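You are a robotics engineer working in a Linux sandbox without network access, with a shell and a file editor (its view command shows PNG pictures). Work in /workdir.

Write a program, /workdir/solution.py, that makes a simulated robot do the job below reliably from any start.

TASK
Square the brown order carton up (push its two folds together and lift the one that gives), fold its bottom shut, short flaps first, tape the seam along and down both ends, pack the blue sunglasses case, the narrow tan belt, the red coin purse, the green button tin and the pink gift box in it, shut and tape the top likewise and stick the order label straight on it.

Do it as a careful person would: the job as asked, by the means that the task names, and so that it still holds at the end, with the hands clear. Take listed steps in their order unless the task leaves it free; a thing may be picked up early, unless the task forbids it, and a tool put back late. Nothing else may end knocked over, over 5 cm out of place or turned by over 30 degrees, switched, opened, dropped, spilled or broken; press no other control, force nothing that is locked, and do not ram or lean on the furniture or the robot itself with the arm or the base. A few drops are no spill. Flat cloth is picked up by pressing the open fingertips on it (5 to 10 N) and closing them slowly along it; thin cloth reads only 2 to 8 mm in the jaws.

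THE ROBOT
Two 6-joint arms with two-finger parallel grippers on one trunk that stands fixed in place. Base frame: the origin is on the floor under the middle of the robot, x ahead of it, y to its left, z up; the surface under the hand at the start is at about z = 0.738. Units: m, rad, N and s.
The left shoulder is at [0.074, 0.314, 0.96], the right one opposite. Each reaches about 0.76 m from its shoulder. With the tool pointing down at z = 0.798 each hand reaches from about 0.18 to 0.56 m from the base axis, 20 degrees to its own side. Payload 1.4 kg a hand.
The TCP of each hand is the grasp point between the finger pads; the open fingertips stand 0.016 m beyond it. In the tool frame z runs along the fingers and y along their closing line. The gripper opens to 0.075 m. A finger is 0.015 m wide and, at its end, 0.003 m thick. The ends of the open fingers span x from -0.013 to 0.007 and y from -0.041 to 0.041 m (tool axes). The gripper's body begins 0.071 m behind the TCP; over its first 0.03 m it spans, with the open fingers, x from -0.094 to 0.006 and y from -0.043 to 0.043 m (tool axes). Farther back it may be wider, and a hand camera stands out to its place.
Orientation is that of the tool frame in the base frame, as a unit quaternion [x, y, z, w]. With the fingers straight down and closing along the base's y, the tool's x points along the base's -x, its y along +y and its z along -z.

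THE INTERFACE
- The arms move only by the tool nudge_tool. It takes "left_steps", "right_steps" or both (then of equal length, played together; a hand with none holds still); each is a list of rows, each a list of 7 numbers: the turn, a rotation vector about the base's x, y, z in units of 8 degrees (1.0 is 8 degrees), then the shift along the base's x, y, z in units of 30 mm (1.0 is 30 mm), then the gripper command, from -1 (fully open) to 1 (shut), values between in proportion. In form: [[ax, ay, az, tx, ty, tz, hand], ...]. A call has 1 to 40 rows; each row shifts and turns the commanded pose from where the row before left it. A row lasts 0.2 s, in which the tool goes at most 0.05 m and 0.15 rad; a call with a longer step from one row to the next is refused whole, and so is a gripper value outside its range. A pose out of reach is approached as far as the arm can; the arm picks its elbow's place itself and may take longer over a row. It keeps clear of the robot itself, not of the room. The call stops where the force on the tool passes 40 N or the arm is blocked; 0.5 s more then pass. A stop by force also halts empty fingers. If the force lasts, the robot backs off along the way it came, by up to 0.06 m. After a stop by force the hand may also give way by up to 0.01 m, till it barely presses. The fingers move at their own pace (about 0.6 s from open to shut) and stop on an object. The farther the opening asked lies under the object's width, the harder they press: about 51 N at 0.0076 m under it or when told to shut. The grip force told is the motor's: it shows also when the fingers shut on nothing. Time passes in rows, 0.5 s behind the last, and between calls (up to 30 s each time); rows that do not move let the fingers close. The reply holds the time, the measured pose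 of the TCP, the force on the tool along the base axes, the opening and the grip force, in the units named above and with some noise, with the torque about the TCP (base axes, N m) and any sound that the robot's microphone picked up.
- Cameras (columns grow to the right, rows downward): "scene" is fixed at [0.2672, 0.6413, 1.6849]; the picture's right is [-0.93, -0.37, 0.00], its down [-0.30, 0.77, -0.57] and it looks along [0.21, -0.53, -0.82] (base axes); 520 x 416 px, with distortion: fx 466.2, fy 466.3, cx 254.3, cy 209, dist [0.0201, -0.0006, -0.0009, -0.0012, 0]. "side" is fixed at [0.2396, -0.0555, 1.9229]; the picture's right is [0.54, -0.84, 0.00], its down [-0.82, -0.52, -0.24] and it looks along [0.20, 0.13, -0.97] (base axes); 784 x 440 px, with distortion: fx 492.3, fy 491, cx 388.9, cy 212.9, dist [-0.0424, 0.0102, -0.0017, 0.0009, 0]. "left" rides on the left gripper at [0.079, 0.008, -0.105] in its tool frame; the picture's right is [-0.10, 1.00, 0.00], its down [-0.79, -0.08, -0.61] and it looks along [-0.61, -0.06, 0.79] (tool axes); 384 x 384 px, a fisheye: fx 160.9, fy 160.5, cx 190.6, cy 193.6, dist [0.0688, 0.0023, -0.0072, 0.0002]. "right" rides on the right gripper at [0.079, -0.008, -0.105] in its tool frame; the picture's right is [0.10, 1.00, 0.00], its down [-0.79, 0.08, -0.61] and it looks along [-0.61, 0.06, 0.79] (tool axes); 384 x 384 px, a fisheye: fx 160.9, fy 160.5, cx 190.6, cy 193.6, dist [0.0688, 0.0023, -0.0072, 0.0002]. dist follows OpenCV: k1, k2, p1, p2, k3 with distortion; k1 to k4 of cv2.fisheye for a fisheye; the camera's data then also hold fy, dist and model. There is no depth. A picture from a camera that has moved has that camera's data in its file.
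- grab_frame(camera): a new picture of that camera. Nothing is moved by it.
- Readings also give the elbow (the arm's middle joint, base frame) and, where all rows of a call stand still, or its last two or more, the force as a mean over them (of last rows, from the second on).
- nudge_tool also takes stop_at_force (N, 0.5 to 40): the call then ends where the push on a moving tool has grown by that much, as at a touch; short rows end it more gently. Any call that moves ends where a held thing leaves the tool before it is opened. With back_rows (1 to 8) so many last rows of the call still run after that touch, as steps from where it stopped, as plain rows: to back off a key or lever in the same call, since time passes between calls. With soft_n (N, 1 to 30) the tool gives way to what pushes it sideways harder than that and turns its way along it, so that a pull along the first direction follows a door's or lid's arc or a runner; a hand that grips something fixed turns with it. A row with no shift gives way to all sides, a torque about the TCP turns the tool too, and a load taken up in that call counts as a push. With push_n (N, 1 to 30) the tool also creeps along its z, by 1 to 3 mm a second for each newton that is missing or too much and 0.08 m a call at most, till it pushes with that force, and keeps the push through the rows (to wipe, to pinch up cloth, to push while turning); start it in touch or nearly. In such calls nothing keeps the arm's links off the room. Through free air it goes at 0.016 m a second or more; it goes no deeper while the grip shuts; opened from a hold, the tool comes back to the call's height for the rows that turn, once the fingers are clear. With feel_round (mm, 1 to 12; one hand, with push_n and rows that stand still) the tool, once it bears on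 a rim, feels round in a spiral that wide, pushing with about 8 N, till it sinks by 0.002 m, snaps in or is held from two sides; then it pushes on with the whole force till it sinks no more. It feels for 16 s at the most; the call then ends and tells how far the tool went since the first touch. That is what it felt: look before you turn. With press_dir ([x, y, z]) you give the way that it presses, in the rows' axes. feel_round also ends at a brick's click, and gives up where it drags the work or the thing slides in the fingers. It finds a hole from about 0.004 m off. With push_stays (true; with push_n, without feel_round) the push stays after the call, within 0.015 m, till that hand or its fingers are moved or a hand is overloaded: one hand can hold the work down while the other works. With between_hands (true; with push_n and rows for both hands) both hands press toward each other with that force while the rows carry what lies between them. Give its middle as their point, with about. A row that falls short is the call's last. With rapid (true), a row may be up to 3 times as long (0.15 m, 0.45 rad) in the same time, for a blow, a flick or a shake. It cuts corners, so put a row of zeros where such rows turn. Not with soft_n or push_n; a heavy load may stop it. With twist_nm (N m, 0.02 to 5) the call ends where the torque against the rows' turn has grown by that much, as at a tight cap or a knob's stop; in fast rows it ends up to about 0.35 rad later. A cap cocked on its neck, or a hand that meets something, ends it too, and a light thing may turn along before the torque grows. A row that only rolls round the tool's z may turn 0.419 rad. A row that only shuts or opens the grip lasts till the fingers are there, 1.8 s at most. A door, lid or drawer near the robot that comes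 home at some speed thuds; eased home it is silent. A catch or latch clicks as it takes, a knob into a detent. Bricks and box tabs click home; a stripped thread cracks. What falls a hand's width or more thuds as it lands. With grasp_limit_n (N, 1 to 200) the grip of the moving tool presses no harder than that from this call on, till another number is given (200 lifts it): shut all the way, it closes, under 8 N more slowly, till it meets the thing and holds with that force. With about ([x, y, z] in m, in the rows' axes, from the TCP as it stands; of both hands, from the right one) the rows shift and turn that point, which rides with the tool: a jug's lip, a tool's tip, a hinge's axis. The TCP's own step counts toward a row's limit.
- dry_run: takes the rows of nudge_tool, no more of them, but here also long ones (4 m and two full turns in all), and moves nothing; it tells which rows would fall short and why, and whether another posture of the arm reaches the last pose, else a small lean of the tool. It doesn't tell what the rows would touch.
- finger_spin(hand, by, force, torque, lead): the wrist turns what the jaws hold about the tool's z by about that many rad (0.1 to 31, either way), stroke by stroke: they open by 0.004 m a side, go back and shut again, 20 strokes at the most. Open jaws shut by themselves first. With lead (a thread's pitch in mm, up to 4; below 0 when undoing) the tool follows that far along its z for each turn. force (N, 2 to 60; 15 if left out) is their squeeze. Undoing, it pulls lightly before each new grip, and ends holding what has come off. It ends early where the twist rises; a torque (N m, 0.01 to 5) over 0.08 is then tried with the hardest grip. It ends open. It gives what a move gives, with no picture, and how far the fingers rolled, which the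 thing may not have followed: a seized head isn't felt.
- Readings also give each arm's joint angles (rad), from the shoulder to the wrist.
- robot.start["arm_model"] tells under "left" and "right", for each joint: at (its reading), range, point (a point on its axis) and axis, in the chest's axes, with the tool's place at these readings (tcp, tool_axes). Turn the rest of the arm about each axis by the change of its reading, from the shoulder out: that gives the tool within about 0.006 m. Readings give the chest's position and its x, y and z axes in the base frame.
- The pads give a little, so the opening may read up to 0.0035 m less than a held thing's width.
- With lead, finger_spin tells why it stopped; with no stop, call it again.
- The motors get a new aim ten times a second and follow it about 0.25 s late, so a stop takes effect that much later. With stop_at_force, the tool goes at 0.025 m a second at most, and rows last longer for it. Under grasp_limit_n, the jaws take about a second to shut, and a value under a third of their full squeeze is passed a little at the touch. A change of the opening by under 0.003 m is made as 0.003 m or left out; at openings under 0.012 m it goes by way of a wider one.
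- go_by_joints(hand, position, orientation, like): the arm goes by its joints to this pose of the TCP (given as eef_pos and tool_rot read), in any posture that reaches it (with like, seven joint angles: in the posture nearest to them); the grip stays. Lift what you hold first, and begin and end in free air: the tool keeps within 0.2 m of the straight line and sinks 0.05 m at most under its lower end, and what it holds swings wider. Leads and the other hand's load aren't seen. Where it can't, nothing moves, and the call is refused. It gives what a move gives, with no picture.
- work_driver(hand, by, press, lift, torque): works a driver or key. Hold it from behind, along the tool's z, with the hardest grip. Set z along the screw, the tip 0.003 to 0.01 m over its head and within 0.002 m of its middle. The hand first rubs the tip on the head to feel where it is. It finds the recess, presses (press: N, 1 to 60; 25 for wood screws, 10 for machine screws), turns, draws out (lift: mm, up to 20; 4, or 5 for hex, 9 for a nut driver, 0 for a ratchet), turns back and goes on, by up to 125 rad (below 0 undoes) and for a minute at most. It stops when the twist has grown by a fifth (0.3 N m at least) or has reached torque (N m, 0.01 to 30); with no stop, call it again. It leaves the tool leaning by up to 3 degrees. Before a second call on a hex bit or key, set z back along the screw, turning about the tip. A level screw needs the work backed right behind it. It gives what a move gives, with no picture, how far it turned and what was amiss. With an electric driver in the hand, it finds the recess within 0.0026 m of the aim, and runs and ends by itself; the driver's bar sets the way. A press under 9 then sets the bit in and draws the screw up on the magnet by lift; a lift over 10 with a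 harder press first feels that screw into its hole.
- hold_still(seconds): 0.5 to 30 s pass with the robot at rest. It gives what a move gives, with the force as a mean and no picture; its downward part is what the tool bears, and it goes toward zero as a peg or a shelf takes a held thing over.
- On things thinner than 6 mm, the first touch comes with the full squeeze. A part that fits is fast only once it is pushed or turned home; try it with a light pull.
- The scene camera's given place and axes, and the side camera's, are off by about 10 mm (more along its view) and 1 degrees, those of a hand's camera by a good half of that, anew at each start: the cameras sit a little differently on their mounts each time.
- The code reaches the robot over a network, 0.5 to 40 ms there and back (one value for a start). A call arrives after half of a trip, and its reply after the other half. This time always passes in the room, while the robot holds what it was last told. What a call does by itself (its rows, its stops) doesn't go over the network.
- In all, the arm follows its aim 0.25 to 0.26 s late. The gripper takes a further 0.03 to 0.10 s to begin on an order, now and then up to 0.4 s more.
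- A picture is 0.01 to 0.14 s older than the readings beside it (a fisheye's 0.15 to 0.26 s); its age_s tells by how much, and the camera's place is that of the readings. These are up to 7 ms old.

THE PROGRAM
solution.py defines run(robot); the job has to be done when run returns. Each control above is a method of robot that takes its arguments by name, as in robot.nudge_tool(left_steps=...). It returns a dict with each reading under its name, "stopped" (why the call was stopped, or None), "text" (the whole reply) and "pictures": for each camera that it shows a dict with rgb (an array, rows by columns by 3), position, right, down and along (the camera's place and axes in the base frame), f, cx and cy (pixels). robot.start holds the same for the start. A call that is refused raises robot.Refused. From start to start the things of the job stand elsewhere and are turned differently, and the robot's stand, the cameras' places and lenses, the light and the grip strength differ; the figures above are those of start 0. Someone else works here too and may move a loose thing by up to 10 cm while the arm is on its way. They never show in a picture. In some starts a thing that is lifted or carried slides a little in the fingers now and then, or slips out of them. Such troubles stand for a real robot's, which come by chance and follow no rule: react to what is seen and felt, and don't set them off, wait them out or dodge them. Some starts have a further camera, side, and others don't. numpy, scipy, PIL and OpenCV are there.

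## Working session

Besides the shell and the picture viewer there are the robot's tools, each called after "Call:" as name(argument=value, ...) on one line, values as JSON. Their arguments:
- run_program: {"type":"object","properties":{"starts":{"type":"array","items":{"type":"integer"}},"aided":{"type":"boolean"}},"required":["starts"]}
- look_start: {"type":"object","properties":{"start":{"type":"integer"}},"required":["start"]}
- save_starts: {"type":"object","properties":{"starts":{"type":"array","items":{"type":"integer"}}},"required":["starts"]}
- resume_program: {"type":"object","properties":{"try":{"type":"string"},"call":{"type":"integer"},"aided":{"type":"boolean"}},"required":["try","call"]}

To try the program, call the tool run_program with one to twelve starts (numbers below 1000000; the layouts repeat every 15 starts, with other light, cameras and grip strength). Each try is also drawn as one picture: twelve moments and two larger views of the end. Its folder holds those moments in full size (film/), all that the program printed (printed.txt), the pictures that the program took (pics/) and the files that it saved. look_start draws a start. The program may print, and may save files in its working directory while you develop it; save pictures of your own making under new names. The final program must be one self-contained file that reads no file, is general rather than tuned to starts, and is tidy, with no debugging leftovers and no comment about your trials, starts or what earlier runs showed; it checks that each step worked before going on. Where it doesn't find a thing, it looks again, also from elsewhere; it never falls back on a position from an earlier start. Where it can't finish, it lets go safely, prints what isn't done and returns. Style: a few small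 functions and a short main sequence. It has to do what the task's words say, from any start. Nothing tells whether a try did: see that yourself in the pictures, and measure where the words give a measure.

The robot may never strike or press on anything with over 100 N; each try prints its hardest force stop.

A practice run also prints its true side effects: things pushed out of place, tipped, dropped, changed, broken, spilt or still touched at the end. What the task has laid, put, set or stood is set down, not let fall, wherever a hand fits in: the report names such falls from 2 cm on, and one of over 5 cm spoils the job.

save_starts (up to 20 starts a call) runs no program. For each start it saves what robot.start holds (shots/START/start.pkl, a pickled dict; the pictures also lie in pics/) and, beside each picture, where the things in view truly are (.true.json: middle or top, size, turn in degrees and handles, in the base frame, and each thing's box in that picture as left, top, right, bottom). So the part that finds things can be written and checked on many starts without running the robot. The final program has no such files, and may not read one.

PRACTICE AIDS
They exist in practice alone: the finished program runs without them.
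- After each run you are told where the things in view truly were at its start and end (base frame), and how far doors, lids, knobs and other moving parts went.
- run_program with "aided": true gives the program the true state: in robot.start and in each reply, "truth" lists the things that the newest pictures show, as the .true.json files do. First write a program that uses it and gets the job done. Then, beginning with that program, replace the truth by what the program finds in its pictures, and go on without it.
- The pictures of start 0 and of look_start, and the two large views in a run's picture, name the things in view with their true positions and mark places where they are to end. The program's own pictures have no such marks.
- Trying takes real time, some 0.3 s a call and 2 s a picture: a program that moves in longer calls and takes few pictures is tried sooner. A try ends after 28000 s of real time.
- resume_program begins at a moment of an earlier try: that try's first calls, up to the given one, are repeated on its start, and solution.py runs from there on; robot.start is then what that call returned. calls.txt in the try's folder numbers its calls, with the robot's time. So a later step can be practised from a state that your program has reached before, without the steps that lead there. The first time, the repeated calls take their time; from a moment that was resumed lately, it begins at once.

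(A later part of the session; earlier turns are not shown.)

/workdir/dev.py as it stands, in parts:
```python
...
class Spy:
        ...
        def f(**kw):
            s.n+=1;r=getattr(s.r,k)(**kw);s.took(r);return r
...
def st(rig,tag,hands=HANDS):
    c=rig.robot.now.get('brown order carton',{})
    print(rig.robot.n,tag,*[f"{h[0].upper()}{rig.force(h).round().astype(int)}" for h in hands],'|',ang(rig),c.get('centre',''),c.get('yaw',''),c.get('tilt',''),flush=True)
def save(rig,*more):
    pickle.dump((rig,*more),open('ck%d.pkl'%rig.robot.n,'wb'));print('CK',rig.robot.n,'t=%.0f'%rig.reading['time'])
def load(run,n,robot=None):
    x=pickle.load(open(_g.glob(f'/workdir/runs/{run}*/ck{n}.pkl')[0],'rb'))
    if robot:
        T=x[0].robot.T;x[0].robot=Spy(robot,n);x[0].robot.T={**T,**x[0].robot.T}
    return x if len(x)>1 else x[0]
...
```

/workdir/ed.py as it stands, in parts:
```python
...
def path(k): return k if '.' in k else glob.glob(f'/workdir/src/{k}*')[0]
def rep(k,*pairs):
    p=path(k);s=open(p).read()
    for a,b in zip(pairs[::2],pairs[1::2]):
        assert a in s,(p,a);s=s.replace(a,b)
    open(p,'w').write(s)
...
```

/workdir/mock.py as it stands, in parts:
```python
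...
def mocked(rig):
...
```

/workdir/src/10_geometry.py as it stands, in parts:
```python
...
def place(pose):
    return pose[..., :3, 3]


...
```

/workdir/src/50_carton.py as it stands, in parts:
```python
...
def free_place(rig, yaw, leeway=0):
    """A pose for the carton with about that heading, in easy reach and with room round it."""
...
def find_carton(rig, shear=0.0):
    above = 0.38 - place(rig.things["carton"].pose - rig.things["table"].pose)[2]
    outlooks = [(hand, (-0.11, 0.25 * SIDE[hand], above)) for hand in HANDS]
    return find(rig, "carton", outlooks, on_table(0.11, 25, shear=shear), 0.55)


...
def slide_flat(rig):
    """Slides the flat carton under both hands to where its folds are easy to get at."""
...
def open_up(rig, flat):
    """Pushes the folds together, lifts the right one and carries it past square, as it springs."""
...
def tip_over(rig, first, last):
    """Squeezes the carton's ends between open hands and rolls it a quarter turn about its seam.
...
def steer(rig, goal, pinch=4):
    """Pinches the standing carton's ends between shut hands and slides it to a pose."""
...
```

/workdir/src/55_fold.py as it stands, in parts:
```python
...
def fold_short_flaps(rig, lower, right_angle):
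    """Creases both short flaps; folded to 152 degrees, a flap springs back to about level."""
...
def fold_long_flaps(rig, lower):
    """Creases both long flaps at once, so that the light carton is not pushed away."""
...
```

```bash
cd /workdir && cat src/50_carton.py src/55_fold.py src/60_tape.py; cat mock.py ed.py mont.py py; cat exp.py
```

```text
# ---------------------------------------------------------------- squaring and turning the carton

DOWN = pointing(0 * X, -Z, Y)
WORKPLACE, SEAM_HEADING = (0.42, 0.04), 150
# While the carton opens: its angle, the squeeze, the left fold's travel, both hands' lean and
# the left fingertips' height.
OPENING_UP = [(20, 7, 0, 35, -5, 0.001), (35, 6, 0, 35, -8, 0.001), (50, 5, 0, 35, -10, 0.001),
              (65, 5, 0, 35, -10, 0.003), (78, 4, 0.015, 40, -10, 0.008),
              (90, 4, 0.035, 45, -8, 0.012), (105, 3, 0.06, 55, -3, 0.014),
              (120, 3, 0.075, 60, -3, 0.014), (130, 3, 0.08, 60, -3, 0.014)]


def fingertips(hand, base, point, lean, force=0 * Z, face=Z):
    """The tool pose whose fingertips push on a face of `base` at a point, all in its axes.

    Where it would not reach otherwise, the hand leans toward its shoulder.
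    """
    point, (force, face) = apply(base, point), [force, face] @ base[:3, :3].T
    reaching = turn(np.cross(point - arm_base(hand), Z), np.arange(0, 40, 0.5))
    axes = (reaching @ base @ lean @ DOWN)[:, :3, :3]
    stand_off = abs(face @ axes) @ (0.01, 0.003, 0)
    poses = frame(point + np.outer(stand_off, face), axes) @ inverse(FINGERTIP)
    return bearing_on(hand, poses[np.minimum(solve_arm(hand, poses)[1], 0.15).argmax()], force)


def both(pose_for, *values):
    return {hand: pose_for(hand, *values) for hand in HANDS}


def span(rig):
    """How far apart the fingertips of the two hands are."""
    left, right = (place(rig.felt_pose(hand) @ FINGERTIP) for hand in HANDS)
    return norm(left - right)


def resting(rig, poses):
    """The carton's poses, raised or lowered till it stands on the table."""
    lowest = apply(poses, rig.things["carton"].edges())[..., 2].min(-1)
    return shift(z=place(rig.things["table"].pose)[2] - lowest) @ poses


def misplaced(rig, name, pose, margin=0.04):
    """How much a thing at this pose would crowd the others or hang over the table's edge."""
    edges = rig.things[name].edges()
    crowding = margin - distances(apply(pose, edges), rig.blocks(but=[name, "table"])).min()
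    overhang = -apply(inverse(rig.things["table"].pose) @ pose, 0.78 * edges)[:, 0].min()
    return max(0, crowding) + 2 * max(0, overhang)


def free_place(rig, yaw, leeway=0):
    """A pose for the carton with about that heading, in easy reach and with room round it."""
    def pose(x, y, yaw):
        return shift(x, y, height) @ turn(Z, yaw)

    height = place(resting(rig, np.eye(4)))[2]
    return pose(*search(lambda *values: misplaced(rig, "carton", pose(*values)),
                        (*WORKPLACE, yaw), (0.1, 0.15, leeway)))


def find_carton(rig, shear=0.0):
    above = 0.38 - place(rig.things["carton"].pose - rig.things["table"].pose)[2]
    outlooks = [(hand, (-0.11, 0.25 * SIDE[hand], above)) for hand in HANDS]
    return find(rig, "carton", outlooks, on_table(0.11, 25, shear=shear), 0.55)


def at_flat(hand, flat, y, z, lean, push=0.0, press=0.0):
    """Shut fingertips at the flat carton, leaning outward; `push` is toward the other hand."""
    return fingertips(hand, flat, (0, y, z - 0.002), turn(X, -lean * SIDE[hand]) @ turn(Y, -8),
                      (0, -push * SIDE[hand], -press))


def slide_flat(rig):
    """Slides the flat carton under both hands to where its folds are easy to get at."""
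    def on_top(hand, flat, height, force=0 * Z):
        return fingertips(hand, flat, (0, 0.16 * SIDE[hand], height), turn(Y, -8), force)

    def dragging(hand):
        way = place(inverse(goal) @ on_top(hand, goal, 0) - inverse(goal) @ on_top(hand, flat, 0))
        return on_top(hand, goal, 0.008, 3.5 * unit(way) - 7 * Z)

    goal = free_place(rig, 0, 6)
    rig.opening = dict.fromkeys(HANDS, 0)
    for _ in range(4):
        flat = find_carton(rig)
        if effort(flat, goal) < 0.025:
            return flat
        rig.reach(both(on_top, flat, 0.07))
        rig.move(both(on_top, flat, 0.025))
        rig.move(both(on_top, flat, 0.008, -7 * Z), 0.05)
        rig.move(both(dragging), 0.07, 0.3)
        rig.move(both(on_top, goal, 0.07))
        rig.things["carton"].pose = goal
    raise Trouble("the flat carton does not slide")


def open_up(rig, flat):
    """Pushes the folds together, lifts the right one and carries it past square, as it springs."""
    fold = (LENGTH + WIDTH) / 2

    def squeeze(beyond, height, push=0, lift=0.0):
        return {LEFT: at_flat(LEFT, flat, fold + beyond, height, 35, push, push and 3 + push / 8),
                RIGHT: at_flat(RIGHT, flat, -fold - beyond, height + lift, -5, push)}

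    rig.reach(squeeze(0.015, 0.08))
    rig.move(squeeze(0.015, 0.002), 0.1)
    rig.move(squeeze(0.001, 0.001, 2), 0.04)
    rig.move(squeeze(0.001, 0.001, 5), 0.04)
    for push in (6, *range(12, 31, 3)):
        rig.move(squeeze(0.001, 0, push, 0.03), 0.06)
        if span(rig) < 2 * fold - 0.008:
            break
    for angle, push, travel, left_lean, right_lean, height in OPENING_UP:
        _, far, high = LENGTH * Y + apply(turn(X, angle), WIDTH * Y)
        _, push, press = push * unit((0, far, high))
        left = fold - travel
        rig.move({LEFT: at_flat(LEFT, flat, left + 0.002, height, left_lean, push),
                  RIGHT: at_flat(RIGHT, flat, left - far - CARD, high - CARD, right_lean, push, press)},
                 0.06)
    rig.wait(25)
    rig.move({RIGHT: shift(0, -0.06, 0.072) @ rig.pose[RIGHT]}, 0.012)
    rig.move({hand: shift(0, 0.04 * SIDE[hand], 0.03) @ rig.pose[hand] for hand in HANDS})
    lying = pointing((0, left - LENGTH / 2 - CARD, WIDTH / 2 + CARD), -X, -Z)
    rig.things["carton"] = Thing(carton_shape(), flat @ lying)


def tip_over(rig, first, last):
    """Squeezes the carton's ends between open hands and rolls it a quarter turn about its seam.

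    From 0 to 90 degrees its top goes away from the robot, from 90 to 0 toward it.
    """
    def at_end(hand, axle, beyond=0.0, push=0):
        side = SIDE[hand]
        axle = axle @ shift(0, side * (LENGTH / 2 + CARD + beyond))
        slant = np.degrees(np.arcsin(0.24 / np.maximum(0.64, -axle[..., 2, 0])))
        axes = -side * (axle @ turn(Z, slant * side))[..., :3, :3]
        tool = pointing(place(axle), axes[..., 1], axes[..., 2]) @ shift(-0.007, 0, -0.016)
        return bearing_on(hand, tool, -side * push * axle[:3, 1]) if push else tool

    def plan(x, y, yaw, phase, grip_low, grip_high):
        poses = resting(rig, shift(x, y) @ turn(Z, yaw) @ turn(Y, np.linspace(first, last, 7)) @ own)
        hold = inverse(own) @ shift(high - grip_high, 0, grip_low - low) @ turn(Y, phase)
        way = [start, *(shift(z=0.018) @ [start, *poses]), shift(z=0.002) @ poses[-1]]
        return poses[-1], way @ hold

    def cost(*values):
        end, axles = plan(*values)
        ease = min(rig.ease(hand, np.vstack([at_end(hand, axles), at_end(hand, axles[[0, -1]], 0.025)]),
                            ["carton"]).min() for hand in HANDS)
        return misplaced(rig, "carton", end, 0.02) + max(0, 0.02 - ease)

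    start = rig.things["carton"].pose
    own = inverse(frame(place(start)) @ turn(Z, heading(start) - 90) @ turn(Y, first)) @ start
    low, high = place(resting(rig, turn(Y, [0, 90]) @ own) - rig.things["table"].pose)[:, 2]
    end, axles = plan(*search(cost, (0.42, 0, 0, 20, 0.11, 0.135), (0.1, 0.15, 12, 20, 0.02, 0.015)))
    rig.opening = dict.fromkeys(HANDS, 0.055)
    rig.reach(both(at_end, axles[0], 0.025))
    beyond = 0.0
    for axle in axles:
        squeeze = 0
        while squeeze < 4.5:
            if beyond < -0.015:
                raise Trouble("the carton is not between the hands")
            rig.move(both(at_end, axle, beyond, 7), 0.07)
            squeeze = (rig.force(LEFT) - rig.force(RIGHT))[1] / 2
            beyond += 0.0004 * (squeeze - 7)
    rig.move(both(at_end, axles[-1], 0.025), 0.04)
    rig.things["carton"].pose = end


def steer(rig, goal, pinch=4):
    """Pinches the standing carton's ends between shut hands and slides it to a pose."""
    def at_end(hand, pose, beyond=0.0, push=0):
        side = SIDE[hand]
        yaw, lean, roll = (-97, 34, 97) if hand == LEFT else (29, 61, -50)
        return fingertips(hand, pose, (side * (LENGTH / 2 + CARD + beyond), 0.055, 0.025),
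                          turn(Z, yaw - 0.65 * heading(pose)) @ turn(Y, -lean) @ turn(Z, roll),
                          -side * push * X, side * X)

    start = rig.things["carton"].pose
    rig.opening = dict.fromkeys(HANDS, 0)
    rig.reach(both(at_end, start, 0.03))
    rig.move(both(at_end, start, 0, pinch), 0.04)
    poses = [*blend(start, goal @ turn(Z, 0.08 * (heading(goal) - heading(start))), 10), goal]
    rig.move({hand: [at_end(hand, pose, 0, pinch) for pose in poses] for hand in HANDS}, 0.04)
    rig.move(both(at_end, goal, 0.03), 0.04)
    rig.things["carton"].pose = goal


# ---------------------------------------------------------------- folding the flaps

SPRING_BACK = 0.6


def at_flap(hand, carton, quarter, angle, lean, push=0.0, beyond=0.0, press=0.0):
    """Shut fingertips on the outside of an upper flap; `quarter` counts walls from the -x end."""
    long = quarter % 2
    hinge = carton @ turn(Z, 90 * quarter) @ shift(-((WIDTH if long else LENGTH) + CARD) / 2, 0,
                                                    WALL / 2 - 0.005 * (not long))
    inward = turn(Y, angle)[:3, 0]
    return fingertips(hand, hinge, apply(turn(Y, angle), (-CARD / 2 - beyond, 0, 0.06)), lean,
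                      push * inward - press * Z, -inward)


def at_short_flap(hand, carton, angle, *effort):
    lean = turn(Y, -np.interp(angle, (90, 150), (42, 20)))
    return at_flap(hand, carton, 2 * (hand == LEFT), angle, lean, *effort)


def at_long_flap(hand, carton, angle, *effort):
    lean = turn(Z, 50 * (hand == LEFT)) @ turn(Y, -57)
    return at_flap(hand, carton, 1 if hand == LEFT else 3, angle, lean, *effort)


def sweep(rig, pose_for, angles, *effort):
    """Takes each hand along with its flap from one angle to another."""
    carton = rig.things["carton"].pose
    rig.move({hand: [pose_for(hand, carton, angle, *effort) for angle in np.linspace(*ends, 10)]
              for hand, ends in angles.items()}, 0.06)


def fold_short_flaps(rig, lower, right_angle):
    """Creases both short flaps; folded to 152 degrees, a flap springs back to about level."""
    carton, angles = rig.things["carton"], {LEFT: 152, RIGHT: right_angle}
    rig.opening = dict.fromkeys(HANDS, 0)
    rig.reach(both(at_short_flap, carton.pose, 0, 0, 0.03))
    rig.move(both(at_short_flap, carton.pose, 0), 0.06)
    sweep(rig, at_short_flap, {hand: (0, angles[hand]) for hand in HANDS}, 4)
    rig.wait(12)
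    sweep(rig, at_short_flap, {hand: (angles[hand], 30) for hand in HANDS})
    carton.shape = carton_shape(lower, (90, 0))


def fold_long_flaps(rig, lower):
    """Creases both long flaps at once, so that the light carton is not pushed away."""
    carton = rig.things["carton"]
    rig.reach(both(at_long_flap, carton.pose, 0, 0, 0.03))
    rig.move(both(at_long_flap, carton.pose, 0), 0.06)
    sweep(rig, at_long_flap, dict.fromkeys(HANDS, (0, 90)), 7)
    rig.wait(10)
    sweep(rig, at_long_flap, dict.fromkeys(HANDS, (90, 50)))
    rig.move(both(at_long_flap, carton.pose, 50, 0, 0.03))
    carton.shape = carton_shape(lower, (90, 90 * SPRING_BACK))


# ---------------------------------------------------------------- taping

GUN_WEIGHT, GUN_CENTRE, ROLLER_PUSH, TAPE_DOWN = 4.5, shift(0.03), 9, 0.062
# The gun lies handy for the first grip, but only the second lets the wrist stand it on its roller.
FIRST_GRIP = shift(-0.058, HANDLE_Y, -0.002) @ turn(Y, -20) @ DOWN
SECOND_GRIP = shift(-0.038, HANDLE_Y, -0.002) @ turn(Y, -15) @ turn(Z, 180) @ DOWN
ON_ROLLER = pointing(0 * X, Y, -X) @ inverse(ROLLER)
GUN_BALLS = np.vstack([beads((-0.14, HANDLE_Y, 0, 0.017), (-0.02, HANDLE_Y, 0, 0.017), 5),
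                       np.insert(apply(ROLL, outline((0.05,), 0, count=2)), 3, 0.03, axis=1),
                       beads((0.1, -0.02, 0, 0.028), (0.13, -0.04, 0, 0.026), 2)])


def take_gun(rig, grip):
    """Takes the gun by its handle and lifts it off the table."""
    gun = rig.things["tape gun"]
    rig.opening[RIGHT] = 0.06
    find(rig, "tape gun", [(RIGHT, (-0.12, y, 0.25)) for y in (-0.12, 0.04)], on_table(0.11, 30), 0.55)
    rig.reach({RIGHT: gun.pose @ grip @ shift(z=-0.08)})
    rig.move({RIGHT: gun.pose @ grip}, 0.08)
    rig.grip(RIGHT, 0)
    rig.load[RIGHT] = np.column_stack([apply(inverse(grip), GUN_BALLS[:, :3]), GUN_BALLS[:, 3]])
    rig.move({RIGHT: holding_gun(grip, shift(z=0.012) @ gun.pose)}, 0.05)
    return rig.things.pop("tape gun").pose


def holding_gun(grip, pose, force=0 * Z):
    """The tool pose that bears the gun at a pose and pushes with its roller."""
    tool = bearing_on(RIGHT, pose @ grip, GUN_WEIGHT * Z, inverse(grip) @ GUN_CENTRE)
    return bearing_on(RIGHT, tool, force, inverse(grip) @ ROLLER)


def lay_gun(rig, grip, poses):
    """Carries the gun low over the table through the poses and lays it down at the last."""
    rig.move({RIGHT: [holding_gun(grip, shift(z=0.012) @ pose) for pose in poses]}, 0.08, 0.4)
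    rig.move({RIGHT: poses[-1] @ grip}, 0.03)
    rig.grip(RIGHT, 0.06)
    rig.load[RIGHT] = rig.load[RIGHT][:0]
    rig.things["tape gun"] = Thing(gun_shape(), poses[-1])
    rig.move({RIGHT: rig.pose[RIGHT] @ shift(z=-0.08)})


def turning_place(rig, home):
    """Where the gun can be laid down so that both grips are in reach."""
    def pose(x, y, yaw):
        return shift(x, y) @ home @ turn(Z, yaw)

    def cost(*values):
        grips = pose(*values) @ [FIRST_GRIP, SECOND_GRIP]
        ease = rig.ease(RIGHT, np.vstack([grips, grips @ shift(z=-0.08)]), ["tape gun", "table"])
        way = zip(blend(home, pose(*values), 4), (0, 0.005, 0.01, 0.02))
        return max(0, 0.02 - ease.min()) + sum(misplaced(rig, "tape gun", *step) for step in way)

    choices = [search(cost, (0, 0, yaw), (0.15, 0.25, 50)) for yaw in (-50, 75)]
    return pose(*min(choices, key=lambda values: cost(*values)))


def tape_seam(rig, grip):
    """Rolls tape up the far end, along the seam and down the near end, the left hand holding."""
    def gun_at(along, height, facing, lean, push=ROLLER_PUSH, beyond=0.0):
        normal = apply(turn(Y, facing), Z)
        roller = (along, 0, height) + (ROLLER_RADIUS + beyond) * normal
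        pose = top @ frame(roller) @ turn(Y, lean) @ ON_ROLLER
        return holding_gun(grip, pose, top[:3, :3] @ (-push * normal + push / 5 * np.cross(Y, normal)))

    def ahead(height, press=0, push=0.0):
        return fingertips(LEFT, top, (0.085, 0, height), turn(Z, 180) @ turn(Y, -40), (push, 0, -press))

    def behind(height, press=0, push=0.0):
        return fingertips(LEFT, top, (-0.06, -0.02, height), turn(Z, BEHIND[0]) @ turn(Y, -BEHIND[1])
                          @ turn(Z, BEHIND[2]), (push, 0, -press))

    def roll(holding, *stations):
        for station in stations:
            push = ROLLER_PUSH * np.sin(np.radians(station[2]))
            rig.move({RIGHT: gun_at(*station), LEFT: holding(0, 15, 0.8 * push)}, 0.04, 0.25)

    top, end = rig.things["carton"].pose @ shift(z=WALL / 2 + CARD / 2), LENGTH / 2 + CARD
    rig.opening[LEFT] = WIDE
    rig.reach({LEFT: ahead(0.075), RIGHT: gun_at(-end, -0.02, -90, 5, 0, 0.035)})
    rig.move({LEFT: [ahead(0, 12), ahead(0, 15)]}, 0.05)
    rig.move({RIGHT: [gun_at(-end, -TAPE_DOWN, -90, 5, 0, beyond) for beyond in (0.02, 0)]}, 0.05)
    roll(ahead, (-end, -TAPE_DOWN, -90, 5), *[(-end, 0, facing, 5) for facing in (-90, -60, -30, 0)],
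         (-0.04, 0, 0, 8), (0.035, 0, 0, 10))
    rig.move({LEFT: [ahead(0), ahead(0) @ shift(z=-0.06)]}, 0.06)
    rig.opening[LEFT] = 0
    rig.park(LEFT)
    rig.move({RIGHT: [gun_at(0.035, 0, 0, lean) for lean in (20, 30, 40)]}, 0.05, 0.25)
    rig.go(LEFT, behind(0.035))
    rig.move({LEFT: [behind(0), behind(0, 15)]}, 0.05)
    roll(behind, *[(end, 0, facing, 50) for facing in (0, 30, 60, 90)], (end, -TAPE_DOWN, 90, 52))
    rig.move({RIGHT: gun_at(end, -TAPE_DOWN, 90, 52, 0), LEFT: behind(0, 15)}, 0.05)
    rig.move({RIGHT: gun_at(end, -TAPE_DOWN, 90, 15, 0, 0.125)}, 0.05)
    rig.move({LEFT: [behind(0), behind(0.04)]}, 0.06)


BEHIND = [110, 50, 0]


"""kinematics-only stand-in, to check reach and routes offline"""
import dev
from dev import *
class Mock:
    class Refused(Exception): pass
    def __init__(s,poses): s.P=dict(poses);s.g={h:.075 for h in HANDS};s.t=0;s.n=0;s.now={};s.T={};s.start=s.read()
    def read(s):
        r=dict(text='',stopped=None,time=s.t)
        for h in HANDS: r.update({h+'_eef_pos':place(s.P[h]),h+'_joint angles':np.insert(solve_arm(h,s.P[h])[0],2,0),h+'_wrist_force':[0,0,0],h+'_wrist_torque':[0,0,0],h+'_finger_gap':s.g[h]})
        return r
    def nudge_tool(s,**k):
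        s.n+=1
        for h in HANDS:
            for r in map(A,k.get(h+'_steps',[])):
                assert norm(r[3:6])*.03<=.05 and rad(norm(r[:3])*8)<=.15,r
                s.P[h]=frame(place(s.P[h])+.03*r[3:6],Rotation.from_rotvec(rad(8*r[:3])).as_matrix()@s.P[h][:3,:3]);s.g[h]=(1-r[6])*WIDE/2
        s.t+=.5+.2*max(len(k.get(h+'_steps',[])) for h in HANDS);return s.read()
    def hold_still(s,seconds): s.t+=seconds;s.n+=1;return s.read()
def mocked(rig):
    rig.offsets={h:np.zeros(6) for h in HANDS};rig.sent=dict(rig.pose);rig.robot=Mock(rig.pose);rig.reading=rig.robot.start
    Rig.look=lambda s,*h:[];dev.spot=lambda *a:True
    def play(s,paths,**o):
        for h,P in paths.items():
            q,m=solve_arm(h,A(P));w=[f.function for f in __import__('inspect').stack(0)[1:4]]
            if m.min()<0.02: print('!! reach',w,h,m.argmin(),len(P),m.min().round(2),q[m.argmin()])
            th,s.things=s.things,{k:t for k,t in s.things.items() if k=='board'}
            c=s.clearance(h,A(P),other=A(paths.get(OTHER[h],s.pose[OTHER[h]])));c2=s.clearance(h,A(P));s.things=th
            if c.min()<.003: print('!! near',w,h,c.argmin(),len(P),c.min().round(3),'arm' if c2.min()>c.min() else 'body/board')
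        return dev._play(s,paths,**o)
    Arms.play=play;return rig
"""tiny editing helpers"""
import glob
def path(k): return k if '.' in k else glob.glob(f'/workdir/src/{k}*')[0]
def rep(k,*pairs):
    p=path(k);s=open(p).read()
    for a,b in zip(pairs[::2],pairs[1::2]):
        assert a in s,(p,a);s=s.replace(a,b)
    open(p,'w').write(s)
def cut(k,start,end,new):
    p=path(k);s=open(p).read();a=s.index(start);b=s.index(end,a+1) if end else len(s)
    open(p,'w').write(s[:a]+new+s[b:])
#!/usr/bin/env python3
"""mont.py [-c cols] [-h height] file[:x0,y0,x1,y1] ... -> tmp/a.png"""
import sys,cv2,numpy as np,os
a=sys.argv[1:];cols=2;H=600
while a[0] in('-c','-h'):
    if a[0]=='-c':cols=int(a[1])
    else:H=int(a[1])
    a=a[2:]
ims=[]
for f in a:
    box=None
    if ':' in f: f,box=f.split(':');box=list(map(int,box.split(',')))
    im=cv2.imread(f)
    if box: im=im[box[1]:box[3],box[0]:box[2]]
    s=H/im.shape[0]
    im=cv2.resize(im,(int(im.shape[1]*s),H),interpolation=cv2.INTER_CUBIC if s>1 else cv2.INTER_AREA)
    cv2.putText(im,os.path.basename(f)[:-4],(3,14),0,0.5,(0,255,255),1)
    ims.append(im)
rows=[np.hstack(ims[i:i+cols]) for i in range(0,len(ims),cols)]
W=max(r.shape[1] for r in rows)
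cv2.imwrite('/workdir/tmp/a.png',np.vstack([np.pad(r,((0,0),(0,W-r.shape[1]),(0,0))) for r in rows]))
#!/bin/bash
cd /workdir; PYTHONPATH=$PYTHONPATH:/workdir:/workdir/tmp OMP_NUM_THREADS=1 OPENBLAS_NUM_THREADS=1 python3 "$@"
from dev import *
def flat(rig):
    t=rig.robot.T['back wall'];z=rig.robot.T['brown order carton']['foot_top_z'][0]
    return frame(t['pivot'][:2]+[rig.__dict__.setdefault('table',z)])@turn(Z,deg(np.arctan2(-t['axis'][1],-t['axis'][0])))@shift(0,.41,0)
def P(C,h,a,z,t,fa=0,fz=0): return bearing_on(h,tip(C@shift(0,-a,z)@turn(X,-t*SIDE[h])@turn(Y,-8)@pointing([0,0,0],-Z,Y)),C[:3,:3]@[0,-fa,fz])
def slide(rig,goal):
    C=flat(rig);both=lambda C,z,f:{LEFT:P(C,LEFT,.04,z,0,0,f),RIGHT:P(C,RIGHT,.366,z,0,0,f)}
    rig.opening={h:0 for h in HANDS}
    rig.swing(both(C,.12,0));rig.move(both(C,.03,0));rig.move(both(C,.01,-7),.05)
    rig.move(both(goal,.01,-7),.08);rig.move({RIGHT:both(goal,.08,0)[RIGHT]});rig.move(both(goal,.08,0));snap(rig,'scene');st(rig,'slid')
def square(rig):
    C=flat(rig)
    rig.move({LEFT:[P(C,LEFT,-.016,z,35) for z in(.04,.002)],RIGHT:[P(C,RIGHT,.424,z,-5) for z in(.04,.002)]})
    rig.move({LEFT:P(C,LEFT,0,.001,35,2),RIGHT:P(C,RIGHT,.41,.001,-5,-2)},.04)
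    H=lambda f,z:{LEFT:P(C,LEFT,-.002,0,35,f,-3-f/8),RIGHT:P(C,RIGHT,.411,z,-5,-f,0)}
    rig.move(H(5,.001),.04)
    for f in (6,12,15,18,21,24):
        rig.move(H(f,.03),.06)
        if rig.robot.T['left wall']['now']>6:break
    st(rig,f)
    def at(th,f,s,ll,lr,zl,deep=.008):
        p=A([.24+.17*np.cos(rad(th)),.004+.17*np.sin(rad(th))]);u=unit(p)*f
        return {LEFT:P(C,LEFT,s-.002,zl,ll,u[0],0),RIGHT:P(C,RIGHT,s+p[0]+.004,p[1]-deep,lr,*-u)}
    for a in ((20,7,0,35,-5,.001),(35,6,0,35,-8,.001),(50,5,0,35,-10,.001),(65,5,0,35,-10,.003),(78,4,.03,40,-10,.008),(90,4,.065,45,-8,.012),(105,3,.11,55,-3,.014),(120,3,.15,60,-3,.014),(130,3,.175,60,-3,.014)):
        rig.move(at(*a),.06)
        if a[0] in(50,90,130):st(rig,a[0])
    rig.robot.hold_still(seconds=25)
    rig.move({RIGHT:shift(0,-.06,.072)@rig.pose[RIGHT]},.012);snap(rig,'scene');st(rig,'off',[RIGHT])
def sq(K,d,f,up=.015,phase=25,tilt=22):
    tilt=min(tilt,deg(np.arcsin(.24/max(.3,-(K@turn(Y,phase))[2,0]))))
    return {h:bearing_on(h,K@shift(0,(.124+d)*s,up)@turn(Y,phase)@turn(Z,tilt*s)@pointing([0,0,0],-s*Y,-Z*s)@shift(-.007,0,-.016),-s*f*K[:3,1]) for h,s in SIDE.items()}
def stand(rig):
    rig.move({LEFT:shift(0,.04,.02)@rig.pose[LEFT],RIGHT:shift(0,-.08,.0)@rig.pose[RIGHT]})
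    B=box(rig);K=frame(place(B))@turn(Z,heading(B)-90)
    rig.opening={h:.06 for h in HANDS}
    rig.swing(sq(K,.04,0,.06));rig.move(sq(K,.02,0));rig.move(sq(K,-.001,6),.04);st(rig,'sq')
    rig.move(sq(shift(z=.02)@K,-.001,6),.06)
    for a in (0,15,30,45,60,75,90):
        K=shift(.43,0.02,rig.table+.018+.089*np.cos(rad(a))+.136*np.sin(rad(a)))@turn(Y,a)
        rig.move(sq(K,-.001,6),.1)
        if rig.force(LEFT)[1]<3:st(rig,a);return
    K=shift(z=-.015)@K;rig.move(sq(K,-.001,6),.04);st(rig,'down')
    rig.move(sq(K,.03,0),.04);snap(rig,'scene');st(rig,'off');save(rig)
def standing(rig):
    B=box(rig);return frame([*place(B)[:2],rig.table])@turn(Z,heading(B)-90)
def short(S,h,phi,r=.06,off=0,lean=32,fwd=15):
    s=SIDE[h];c,n=np.cos(rad(phi)),np.sin(rad(phi));t=.007+off
    return tip(S@shift(0,s*(.12-r*n+t*c),.183+r*c+t*n)@turn(Y,-fwd)@turn(X,-lean*s)@pointing([0,0,0],-Z,Y))
def long(S,h,phi,r=.065,off=0,y=.015):
    s=SIDE[h];c,n=np.cos(rad(phi)),np.sin(rad(phi));t=.004+off+.003+.007*abs(c)
    R=turn(Z,phi*.2)@turn(X,-66+phi*.12) if h==LEFT else turn(Z,-45+phi*.3)@turn(X,55)
    return tip(S@shift(s*(.085-r*n+t*c),s*y,.188+r*c+t*n)@R@pointing([0,0,0],-Z,Y))
def press(S,y,z,f,lean=35,x=0,yaw=0,fy=0):
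    return bearing_on(LEFT,tip(S@shift(x,y,z)@turn(Z,yaw)@turn(X,-lean)@pointing([0,0,0],-Z,X)),S[:3,:3]@[0,fy,-f])
def tape(S,g,s,z,l,fs=0,fz=0,x=0,top=.192):
    P=S@gun([x,s,top+z],90,l)@g
    P=bearing_on(RIGHT,P,4.5*Z,inverse(g)@shift(.03,0,0))
    return bearing_on(RIGHT,P,S[:3,:3]@[0,fs,fz],inverse(g)@ROLLER)
def rol(rig,S,g,tag,top=.192):
    F=inverse(S)@rig.felt_pose(RIGHT)@inverse(g)@ROLLER
    print(rig.robot.n,tag,((place(F)-[0,0,top])*1000).round(),'axis',F[:3,2].round(2),'lam %.0f'%deg(np.arctan2(-F[1,0],-F[2,0])),'F',rig.force(RIGHT).round(),'L',rig.force(LEFT).round(),ang(rig),rig.robot.now.get('brown order carton',{}).get('centre'))
def lab(L,t,d=0,z=0,s=1,yaw=0): return L@shift(-.057+.014-d,0,z)@turn(Z,yaw)@turn(Y,t)@pointing([0,0,0],X,Z*s)@inverse(FINGERTIP)
```

View /workdir/start0/pics/000_side.png

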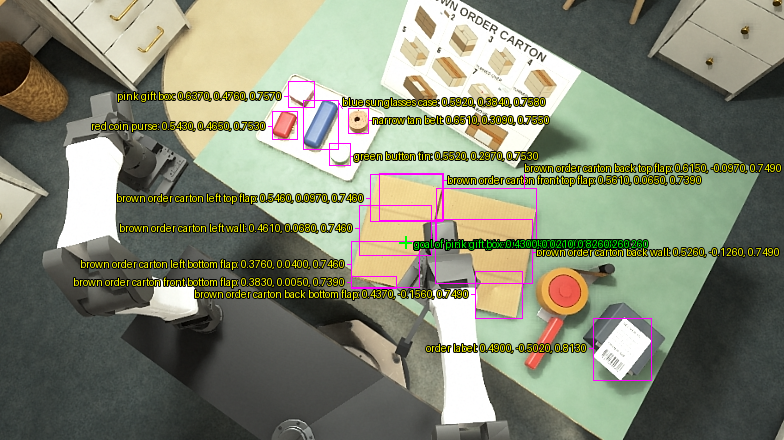

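```bash
cd /workdir && cat tmp/t.py; cat tmp/lg.py; cat tmp/s2.py; ./py -c "
from dev import *
r=load('057_start17',96)
for k,v in r.robot.T.items(): print(k,v)
"; nproc
```

```text
from mock import *
import seq,dev
seq.save=seq.st=lambda *a:0
for s in (15,16,17,20,21,22,24,25,26,28,29):
    rig=mocked(pickle.load(open(f'tmp/rig{s}.pkl','rb')));print('==',s);t=time.time()
    try:
        seq.part1(rig);print(place(rig.things['carton'].pose))
        c=rig.things['carton'];c.shape=carton_shape(OPEN,SHUT);steer(rig,rig.stood);find_carton(rig)
        tip_over(rig,90,0);find_carton(rig);tip_over(rig,90,0);c.pose=c.pose@turn(X,180);c.shape=carton_shape(SHUT,OPEN);find_carton(rig)
        steer(rig,free_place(rig,150))
    except Trouble as e: print('TROUBLE',e,[f.name for f in __import__('traceback').extract_tb(e.__traceback__)])
    print('t %.0f cpu %.0f'%(rig.robot.t,time.time()-t))
from dev import *
run,a,b=sys.argv[1],int(sys.argv[2]),int(sys.argv[3])
for l in log(run):
    if a<=l['n']<=b:
        r=l['r'];T=l['truth'];c=T.get('brown order carton',{})
        print(l['n'],*[f"{h[0].upper()}{(place(l['felt'][h]@FINGERTIP)*1000).round().astype(int)} F{A(r[h+'_wrist_force']).round().astype(int)}" for h in HANDS],' '.join(''.join(w[0] for w in k.split())+'=%d'%t['now'] for k,t in sorted(T.items()) if 'now' in t and abs(t['now'])>2.9 and k not in('back wall','right wall')),c.get('centre',''),c.get('yaw',''),c.get('tilt',''))
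from mock import *
import dev
rig=mocked(pickle.load(open('tmp/rig17.pkl','rb')));T={'table':Thing(table_shape(),shift(.2,0,.74))};rig.things=T
rig.opening={LEFT:0,RIGHT:.022};end=.123
ST=[(-end,-.02,-90,5,0,.035),(-end,-.062,-90,5,0,.02),(-end,-.062,-90,5),(-end,0,-90,5),(-end,0,0,5),(.035,0,0,10),(.035,0,0,40),(end,0,0,50),(end,0,90,50),(end,-.062,90,52),(end,-.062,90,52,0),(end,-.062,90,15,0,.125)]
def gun_at(top,grip,along,height,facing,lean,push=9,beyond=0.):
    n=apply(turn(Y,facing),Z);r=(along,0,height)+(.012+beyond)*n
    return holding_gun(grip,top@frame(r)@turn(Y,lean)@ON_ROLLER,top[:3,:3]@(-push*n))
grip=SECOND_GRIP;rig.load[RIGHT]=np.column_stack([apply(inverse(grip),GUN_BALLS[:,:3]),GUN_BALLS[:,3]])
ST[7:]=[(end,0,0,40),(end,0,90,40),(end,-.06,90,42),(end,-.06,90,42,0),(end,.04,90,25,0,.06)]
rig.opening[LEFT]=0
for hd in (140,150,160):
  for cx,cy in ((.44,-.06),(.44,0),(.44,.06),(.48,-.02),(.48,.04)):
    TOPS=[shift(cx,cy,.74+z)@turn(Z,hd) for z in(.107,.19)];PP=[A([gun_at(top,grip,*s) for s in ST]) for top in TOPS]
    def cost(x,y,yaw,lean,roll,pr=0):
        o=[]
        for top,P in zip(TOPS,PP):
            L=fingertips(LEFT,top,(x,y,0),turn(Z,yaw)@turn(Y,-lean)@turn(Z,roll));T['c']=Thing(Shape([(shift(z=-.05),(.24,.17,.1))],[]),top@shift(z=-.03))
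            o.append(rig.ease(LEFT,A([L]*6),['table'],other=P[6:]).min())
        return .03-min(o)
    v=min([search(cost,(-.03,-.02,y0,50,r0),(.06,.04,60,25,90),200) for y0,r0 in((130,60),(130,-40))],key=lambda v:cost(*v))
    T.pop('c');print(hd,cx,cy,'right %.0f'%(1000*min(rig.ease(RIGHT,P,['table']).min() for P in PP)),'left %.0f'%(30-1000*cost(*v)),v.round(2))
brown order carton {'name': 'brown order carton', 'centre': [0.348, 0.016, 0.872], 'size': [0.24, 0.101, 0.004], 'yaw': -86.0, 'tilt': 90, 'foot_top_z': [0.822, 0.923]}
blue sunglasses case {'name': 'blue sunglasses case', 'centre': [0.454, 0.428, 0.757], 'size': [0.135, 0.048, 0.034], 'yaw': 132.0, 'tilt': 0, 'foot_top_z': [0.74, 0.774]}
inside {'name': 'brown order carton inside', 'top': [0.435, 0.023, 0.917], 'size': [0.228, 0.158], 'yaw': -86.0}
narrow tan belt {'name': 'narrow tan belt', 'centre': [0.422, 0.337, 0.754], 'size': [0.056, 0.056, 0.028], 'yaw': 129.0, 'tilt': 0, 'foot_top_z': [0.74, 0.768]}
red coin purse {'name': 'red coin purse', 'centre': [0.495, 0.513, 0.752], 'size': [0.072, 0.046, 0.024], 'yaw': 134.0, 'tilt': 0, 'foot_top_z': [0.74, 0.764]}
green button tin {'name': 'green button tin', 'centre': [0.359, 0.415, 0.751], 'size': [0.051, 0.051, 0.023], 'yaw': 149.0, 'tilt': 0, 'foot_top_z': [0.74, 0.763]}
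pink gift box {'name': 'pink gift box', 'centre': [0.555, 0.439, 0.755], 'size': [0.048, 0.048, 0.03], 'yaw': 123.0, 'tilt': 0, 'foot_top_z': [0.74, 0.77]}
order label {'name': 'order label', 'centre': [0.429, -0.47, 0.811], 'size': [0.076, 0.114, 0.0], 'yaw': -97.0, 'tilt': 0, 'foot_top_z': [0.81, 0.812]}
back bottom flap {'name': 'brown order carton back bottom flap', 'centre': [0.522, 0.029, 0.966], 'handles': [[0.525, -0.01, 1.001]], 'moves': 'turns', 'axis': [0.08, -1.0, 0.0], 'pivot': [0.522, 0.029, 0.923], 'now': 0.0, 'shut_open': [90.0, 0.0]}
front bottom flap {'name': 'brown order carton front bottom flap', 'centre': [0.349, 0.016, 0.966], 'handles': [[0.346, 0.055, 1.001]], 'moves': 'turns', 'axis': [-0.08, 1.0, 0.0], 'pivot': [0.348, 0.016, 0.923], 'now': 0.1, 'shut_open': [90.0, 0.0]}
left bottom flap {'name': 'brown order carton left bottom flap', 'centre': [0.426, 0.144, 0.962], 'handles': [[0.453, 0.146, 0.997]], 'moves': 'turns', 'axis': [1.0, 0.07, 0.0], 'pivot': [0.426, 0.144, 0.919], 'now': 0.0, 'shut_open': [90.0, 0.0]}
back wall {'name': 'brown order carton back wall', 'centre': [0.522, 0.029, 0.872], 'moves': 'turns', 'axis': [0.0, 0.0, 1.0], 'pivot': [0.529, -0.091, 0.872], 'now': 90.2, 'shut_open': [90.0, 0.0]}
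left wall {'name': 'brown order carton left wall', 'centre': [0.426, 0.144, 0.872], 'moves': 'turns', 'axis': [0.0, 0.0, 1.0], 'pivot': [0.511, 0.149, 0.872], 'now': 89.8, 'shut_open': [90.0, 0.0]}
back top flap {'name': 'brown order carton back top flap', 'centre': [0.522, 0.029, 0.778], 'handles': [[0.522, 0.029, 0.744]], 'moves': 'turns', 'axis': [-0.08, 1.0, 0.0], 'pivot': [0.522, 0.029, 0.822], 'now': 0.1, 'shut_open': [90.0, 0.0]}
front top flap {'name': 'brown order carton front top flap', 'centre': [0.509, 0.01, 0.738], 'handles': [[0.544, 0.01, 0.738]], 'moves': 'turns', 'axis': [-0.01, -1.0, 0.0], 'pivot': [0.466, 0.011, 0.738], 'now': 0.0, 'shut_open': [90.0, 0.0]}
left top flap {'name': 'brown order carton left top flap', 'centre': [0.426, 0.144, 0.782], 'handles': [[0.426, 0.144, 0.748]], 'moves': 'turns', 'axis': [-1.0, -0.07, 0.0], 'pivot': [0.426, 0.144, 0.826], 'now': -0.0, 'shut_open': [90.0, 0.0]}
label feeder {'name': 'label feeder', 'centre': [0.455, -0.474, 0.773], 'size': [0.12, 0.118, 0.075], 'yaw': -97.0, 'tilt': 0, 'foot_top_z': [0.736, 0.811]}
cream picking tray {'name': 'cream picking tray', 'centre': [0.456, 0.43, 0.742], 'size': [0.21, 0.28, 0.012], 'yaw': 129.0, 'tilt': 0, 'foot_top_z': [0.736, 0.748]}
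red tape gun {'name': 'red tape gun', 'centre': [0.41, -0.322, 0.765], 'size': [0.307, 0.125, 0.058], 'yaw': -3.0, 'tilt': 0, 'foot_top_z': [0.736, 0.794], 'handles': [[0.316, -0.334, 0.765]]}
right bottom flap {'name': 'brown order carton right bottom flap', 'centre': [0.444, -0.099, 0.962], 'handles': [[0.417, -0.101, 0.997]], 'moves': 'turns', 'axis': [-1.0, -0.07, 0.0], 'pivot': [0.444, -0.099, 0.919], 'now': -0.0, 'shut_open': [90.0, 0.0]}
right wall {'name': 'brown order carton right wall', 'centre': [0.444, -0.099, 0.872], 'moves': 'turns', 'axis': [0.0, 0.0, 1.0], 'pivot': [0.359, -0.103, 0.872], 'now': 89.8, 'shut_open': [90.0, 0.0]}
right top flap {'name': 'brown order carton right top flap', 'centre': [0.444, -0.099, 0.782], 'handles': [[0.444, -0.099, 0.748]], 'moves': 'turns', 'axis': [1.0, 0.07, 0.0], 'pivot': [0.444, -0.099, 0.826], 'now': 0.0, 'shut_open': [90.0, 0.0]}
2
```

```bash
cd /workdir && cat > seq.py <<'E'
from dev import *
import dev
def part1(rig):
    flat=slide_flat(rig);st(rig,'slid');save(rig)
    open_up(rig,flat);st(rig,'opened');find_carton(rig,.3);st(rig,'seen');save(rig)
    tip_over(rig,0,90);rig.stood=rig.things['carton'].pose;find_carton(rig,.2);st(rig,'stood');save(rig)
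def part2(rig):
    fold_short_flaps(rig,OPEN,152);st(rig,'short');find_carton(rig,.2);save(rig)
    steer(rig,free_place(rig,SEAM_HEADING));find_carton(rig,.2);st(rig,'steered');save(rig)
    fold_long_flaps(rig,OPEN);st(rig,'long');find_carton(rig,.2);save(rig)
E
cat > tmp/t.py <<'E'
from mock import *
import seq,dev
seq.save=seq.st=lambda *a:0
for s in map(int,sys.argv[1:] or (15,16,17,20,21,22,24,25,26,28,29)):
    rig=mocked(pickle.load(open(f'tmp/rig{s}.pkl','rb')));print('==',s);t=time.time()
    try:
        seq.part1(rig);seq.part2(rig);print(place(rig.things['carton'].pose))
    except Trouble as e: print('TROUBLE',e,[f.name for f in __import__('traceback').extract_tb(e.__traceback__)])
    print('t %.0f cpu %.0f'%(rig.robot.t,time.time()-t))
E
./py -c "
from ed import *
rep('50','(0.42, 0.04), 150','(0.44, 0.02), 155')
rep('mock.py',\"h+'_wrist_force':[0,0,0]\",\"h+'_wrist_force':[0,7*SIDE[h],0]\")
"
./py tmp/t.py 17 21 28 15
```

```text
== 17
[0.44  0.02  0.873]
t 182 cpu 6
== 21
[0.444 0.07  0.882]
t 197 cpu 8
== 28
[0.473 0.012 0.884]
t 190 cpu 7
== 15
[0.443 0.018 0.871]
t 186 cpu 7
```

```bash
cd /workdir && cat > go.sh <<'E'
#!/bin/bash
# go.sh RUN CALL 'python statements'  -> writes a throw-away solution.py that resumes there
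cat > /workdir/solution.py <<F
import sys; sys.path.insert(0,'/workdir')
from seq import *
def run(robot):
    rig=load('$1',$2,robot)
    try: $3
    except Trouble as e: print('TROUBLE',e,[f.name for f in __import__('traceback').extract_tb(e.__traceback__)])
F
E
chmod +x go.sh; ./go.sh 057_start17 96 'rig.trace=1;part2(rig)'
```

```text
(no output)
```

Call:
resume_program(try="057_start17", call=96, aided=true)

```text
start 17: the program ran to its end; ended at 258 s after 36 calls; force stops 0; side effects: none; picture: runs/058_start17/film.png
truly, at the start (base frame, m): brown order carton middle [0.393, 0.117, 0.738], turned -79.0 degrees; blue sunglasses case middle [0.454, 0.428, 0.757], turned 132.0 degrees; brown order carton inside top [0.349, 0.109, 0.824], turned -79.0 degrees; narrow tan belt middle [0.422, 0.337, 0.754], turned 129.0 degrees; red coin purse middle [0.495, 0.513, 0.752], turned 134.0 degrees; green button tin middle [0.359, 0.415, 0.751], turned 149.0 degrees; pink gift box middle [0.555, 0.439, 0.755], turned 123.0 degrees; order label middle [0.429, -0.47, 0.811], turned -97.0 degrees; brown order carton back bottom flap middle [0.332, -0.067, 0.747], turned to 0.0 degrees (shut 90.0, open 0.0); brown order carton front bottom flap middle [0.301, 0.099, 0.738], turned to 0.0 degrees (shut 90.0, open 0.0); brown order carton left bottom flap middle [0.298, 0.135, 0.744], turned to 0.0 degrees (shut 90.0, open 0.0); brown order carton back wall middle [0.425, -0.05, 0.747], turned to 178.0 degrees (shut 90.0, open 0.0); brown order carton left wall middle [0.387, 0.151, 0.744], turned to 2.0 degrees (shut 90.0, open 0.0); brown order carton back top flap middle [0.517, -0.033, 0.747], turned to 0.0 degrees (shut 90.0,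 open 0.0); brown order carton front top flap middle [0.486, 0.134, 0.738], turned to 0.0 degrees (shut 90.0, open 0.0); brown order carton left top flap middle [0.475, 0.168, 0.744], turned to 0.0 degrees (shut 90.0, open 0.0)
truly, at the end (base frame, m): brown order carton middle [0.409, -0.048, 0.872], turned -21.0 degrees; blue sunglasses case middle [0.454, 0.428, 0.757], turned 132.0 degrees; brown order carton inside top [0.44, 0.033, 0.917], turned -21.0 degrees; narrow tan belt middle [0.422, 0.337, 0.754], turned 129.0 degrees; red coin purse middle [0.495, 0.513, 0.752], turned 134.0 degrees; green button tin middle [0.359, 0.415, 0.751], turned 149.0 degrees; pink gift box middle [0.555, 0.439, 0.755], turned 123.0 degrees; order label middle [0.429, -0.47, 0.811], turned -97.0 degrees; brown order carton front bottom flap middle [0.421, -0.016, 0.949], turned to 52.7 degrees (shut 90.0, open 0.0); brown order carton back bottom flap middle [0.465, 0.08, 0.949], turned to 52.6 degrees (shut 90.0, open 0.0); brown order carton left bottom flap middle [0.369, 0.059, 0.917], turned to 92.5 degrees (shut 90.0, open 0.0); brown order carton left wall middle [0.33, 0.076, 0.872], turned to 87.7 degrees (shut 90.0, open 0.0); brown order carton back wall middle [0.478, 0.112, 0.872], turned to 92.3 degrees (shut 90.0, open 0.0); brown order carton right bottom flap middle [0.517, 0.005, 0.918], turned to 92.0 degrees (shut 90.0, open 0.0); brown order carton left top flap middle [0.33, 0.076, 0.782], turned to -0.0 degrees (shut 90.0, open 0.0); brown order carton right wall middle [0.557, -0.012, 0.872], turned to 87.7 degrees (shut 90.0, open 0.0)
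truly, parts that move: brown order carton back bottom flap turns from 90 (shut) to 0 (open) degrees: 0 at the start, 0 to 89.6 on the way, 52.6 at the end; brown order carton front bottom flap turns from 90 (shut) to 0 (open) degrees: 0 at the start, 0 to 89.5 on the way, 52.7 at the end; brown order carton left bottom flap turns from 90 (shut) to 0 (open) degrees: 0 at the start, 0 to 152 on the way, 92.5 at the end; brown order carton back wall turns from 90 (shut) to 0 (open) degrees: 178 at the start, 45 to 178 on the way, 92.3 at the end; brown order carton left wall turns from 90 (shut) to 0 (open) degrees: 2 at the start, 2 to 135 on the way, 87.7 at the end; brown order carton back top flap turns from 90 (shut) to 0 (open) degrees: 0 at the start, 0 to 0.3 on the way, 0.3 at the end; brown order carton front top flap turns from 90 (shut) to 0 (open) degrees: 0 at the start, 0 to 0.4 on the way, 0.2 at the end; brown order carton left top flap turns from 90 (shut) to 0 (open) degrees: 0 at the start, 0 to 0 on the way, -0 at the end
97 _go2 L[-2  0 -1] R[ 1 -1  0] | lw=89 [0.348, 0.016, 0.872] -86.0 90
98 _go2 L[-1  0 -1] R[-1  0  0] | lw=89 [0.348, 0.016, 0.872] -86.0 90
99 fold_short_flaps L[-1  0 -1] R[ 3 -1  1] | lw=89 [0.348, 0.016, 0.872] -86.0 90
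100 sweep L[-2 -2  2] R[1 4 2] | lbf=151 lw=89 rbf=149 [0.349, 0.016, 0.872] -86.0 90
102 sweep L[0 0 0] R[0 1 0] | lbf=92 lw=89 rbf=92 [0.349, 0.016, 0.872] -86.0 90
102 short L[0 0 0] R[0 1 0] | lbf=92 lw=89 rbf=92 [0.349, 0.016, 0.872] -86.0 90
103 _go2 L[2 0 0] R[1 0 0] | lbf=92 lw=89 rbf=92 [0.349, 0.016, 0.872] -86.0 90
106 _go2 L[0 0 1] R[0 1 1] | lbf=92 lw=89 rbf=92 [0.349, 0.016, 0.872] -86.0 90
  see 108 carton 0.67  [0.424 0.014] 89 skew -1 moved 5 err [-4  0  0] [ 0.  -0.  -3.4]
CK 108 t=197
109 _go2 L[-2 -1 -1] R[2 1 0] | lbf=92 lw=89 rbf=92 [0.349, 0.016, 0.872] -86.0 90
110 _go2 L[ 0  1 -1] R[ 2 -1 -2] | lbf=92 lw=89 rbf=92 [0.349, 0.016, 0.872] -86.0 90
111 steer L[0 5 0] R[ 0 -2  1] | lbf=92 lw=87 rbf=92 [0.349, 0.022, 0.872] -86.0 90
112 steer L[-2  0  1] R[ 7 -1  0] | lbf=92 lw=87 rbf=92 [0.411, -0.05, 0.872] -20.0 90
113 steer L[0 1 0] R[-3  1  0] | lbf=92 lw=87 rbf=92 [0.409, -0.05, 0.872] -21.0 90
114 _go2 L[-1 -1 -1] R[-4  0 -1] | lbf=92 lw=87 rbf=92 [0.409, -0.05, 0.872] -21.0 90
117 _go2 L[-2 -1  0] R[ 3 -1  2] | lbf=92 lw=87 rbf=92 [0.409, -0.05, 0.872] -21.0 90
  see 119 carton 0.70  [0.44  0.027] 153 skew -0 moved 7 err [4 7 0] [ 0.   0.  -3.6]
119 steered L[-2 -1  0] R[2 0 1] | lbf=92 lw=87 rbf=92 [0.409, -0.05, 0.872] -21.0 90
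CK 119 t=226
120 _go2 L[-3 -1 -1] R[2 0 1] | lbf=92 lw=87 rbf=92 [0.409, -0.05, 0.872] -21.0 90
121 _go2 L[-1 -1 -1] R[2 1 0] | lbf=92 lw=87 rbf=92 [0.409, -0.05, 0.872] -21.0 90
122 fold_long_flaps L[2 0 1] R[-3 -1 -1] | lbf=92 lw=87 rbf=92 [0.409, -0.05, 0.872] -21.0 90
123 sweep L[0 1 6] R[-1  0  5] | bbf=87 fbf=89 lbf=92 lw=87 rbf=92 [0.409, -0.048, 0.872] -21.0 90
125 sweep L[0 0 0] R[2 1 0] | bbf=52 fbf=52 lbf=92 lw=87 rbf=92 [0.409, -0.048, 0.872] -21.0 90
126 fold_long_flaps L[ 0  0 -2] R[ 0  0 -1] | bbf=52 fbf=52 lbf=92 lw=87 rbf=92 [0.409, -0.048, 0.872] -21.0 90
126 long L[ 0  0 -2] R[ 0  0 -1] | bbf=52 fbf=52 lbf=92 lw=87 rbf=92 [0.409, -0.048, 0.872] -21.0 90
127 _go2 L[0 0 0] R[0 1 0] | bbf=52 fbf=52 lbf=92 lw=87 rbf=92 [0.409, -0.048, 0.872] -21.0 90
130 _go2 L[ 1  0 -1] R[1 1 2] | bbf=52 fbf=52 lbf=92 lw=87 rbf=92 [0.409, -0.048, 0.872] -21.0 90
  see 132 carton 0.61  [0.44  0.032] 152  moved 5 err [ 4 10  0] [ 0.   0.  -4.6]
CK 132 t=258
```

```bash
cd /workdir && grep -h "see\|gauge" runs/057_start17/printed.txt; ./mont.py -c 1 -h 600 runs/058_start17/v/fit0119.png runs/058_start17/v/fit0132.png
```

```text
  see 32 table 0.66  [0.213 0.   ] -2  moved 37 
  see 32 board 0.84  [ 0.658 -0.063] -1  moved 112 
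  gauge [-8 -1  0] [ 0.   0.  -1.1] [ 3. -5. -2. -3.  0.  2.]
  see 38 carton 0.84  [0.404 0.025] 10  moved 1 err [1 0 0] [0.  0.  1.1]
  see 50 carton 0.82  [0.412 0.009] -1  moved 10 err [-1 -3  0] [0.  0.  0.6]
  see 76 carton 0.75  [0.409 0.008] 90 skew -2 moved 5 err [ 1  0 -1] [-1.   0.   1.2]
76 seen L[2 1 0] R[2 1 1] | lw=93 [0.416, 0.011, 0.738] -91.0 0
  see 96 carton 0.75  [0.43  0.013] 94  moved 4 err [2 0 0] [ 0. -0.  2.]
  see 107 carton 0.81  [0.428 0.042] 146 skew 4 moved 8 err [3 7 0] [ 0.   0.  -1.8]
```

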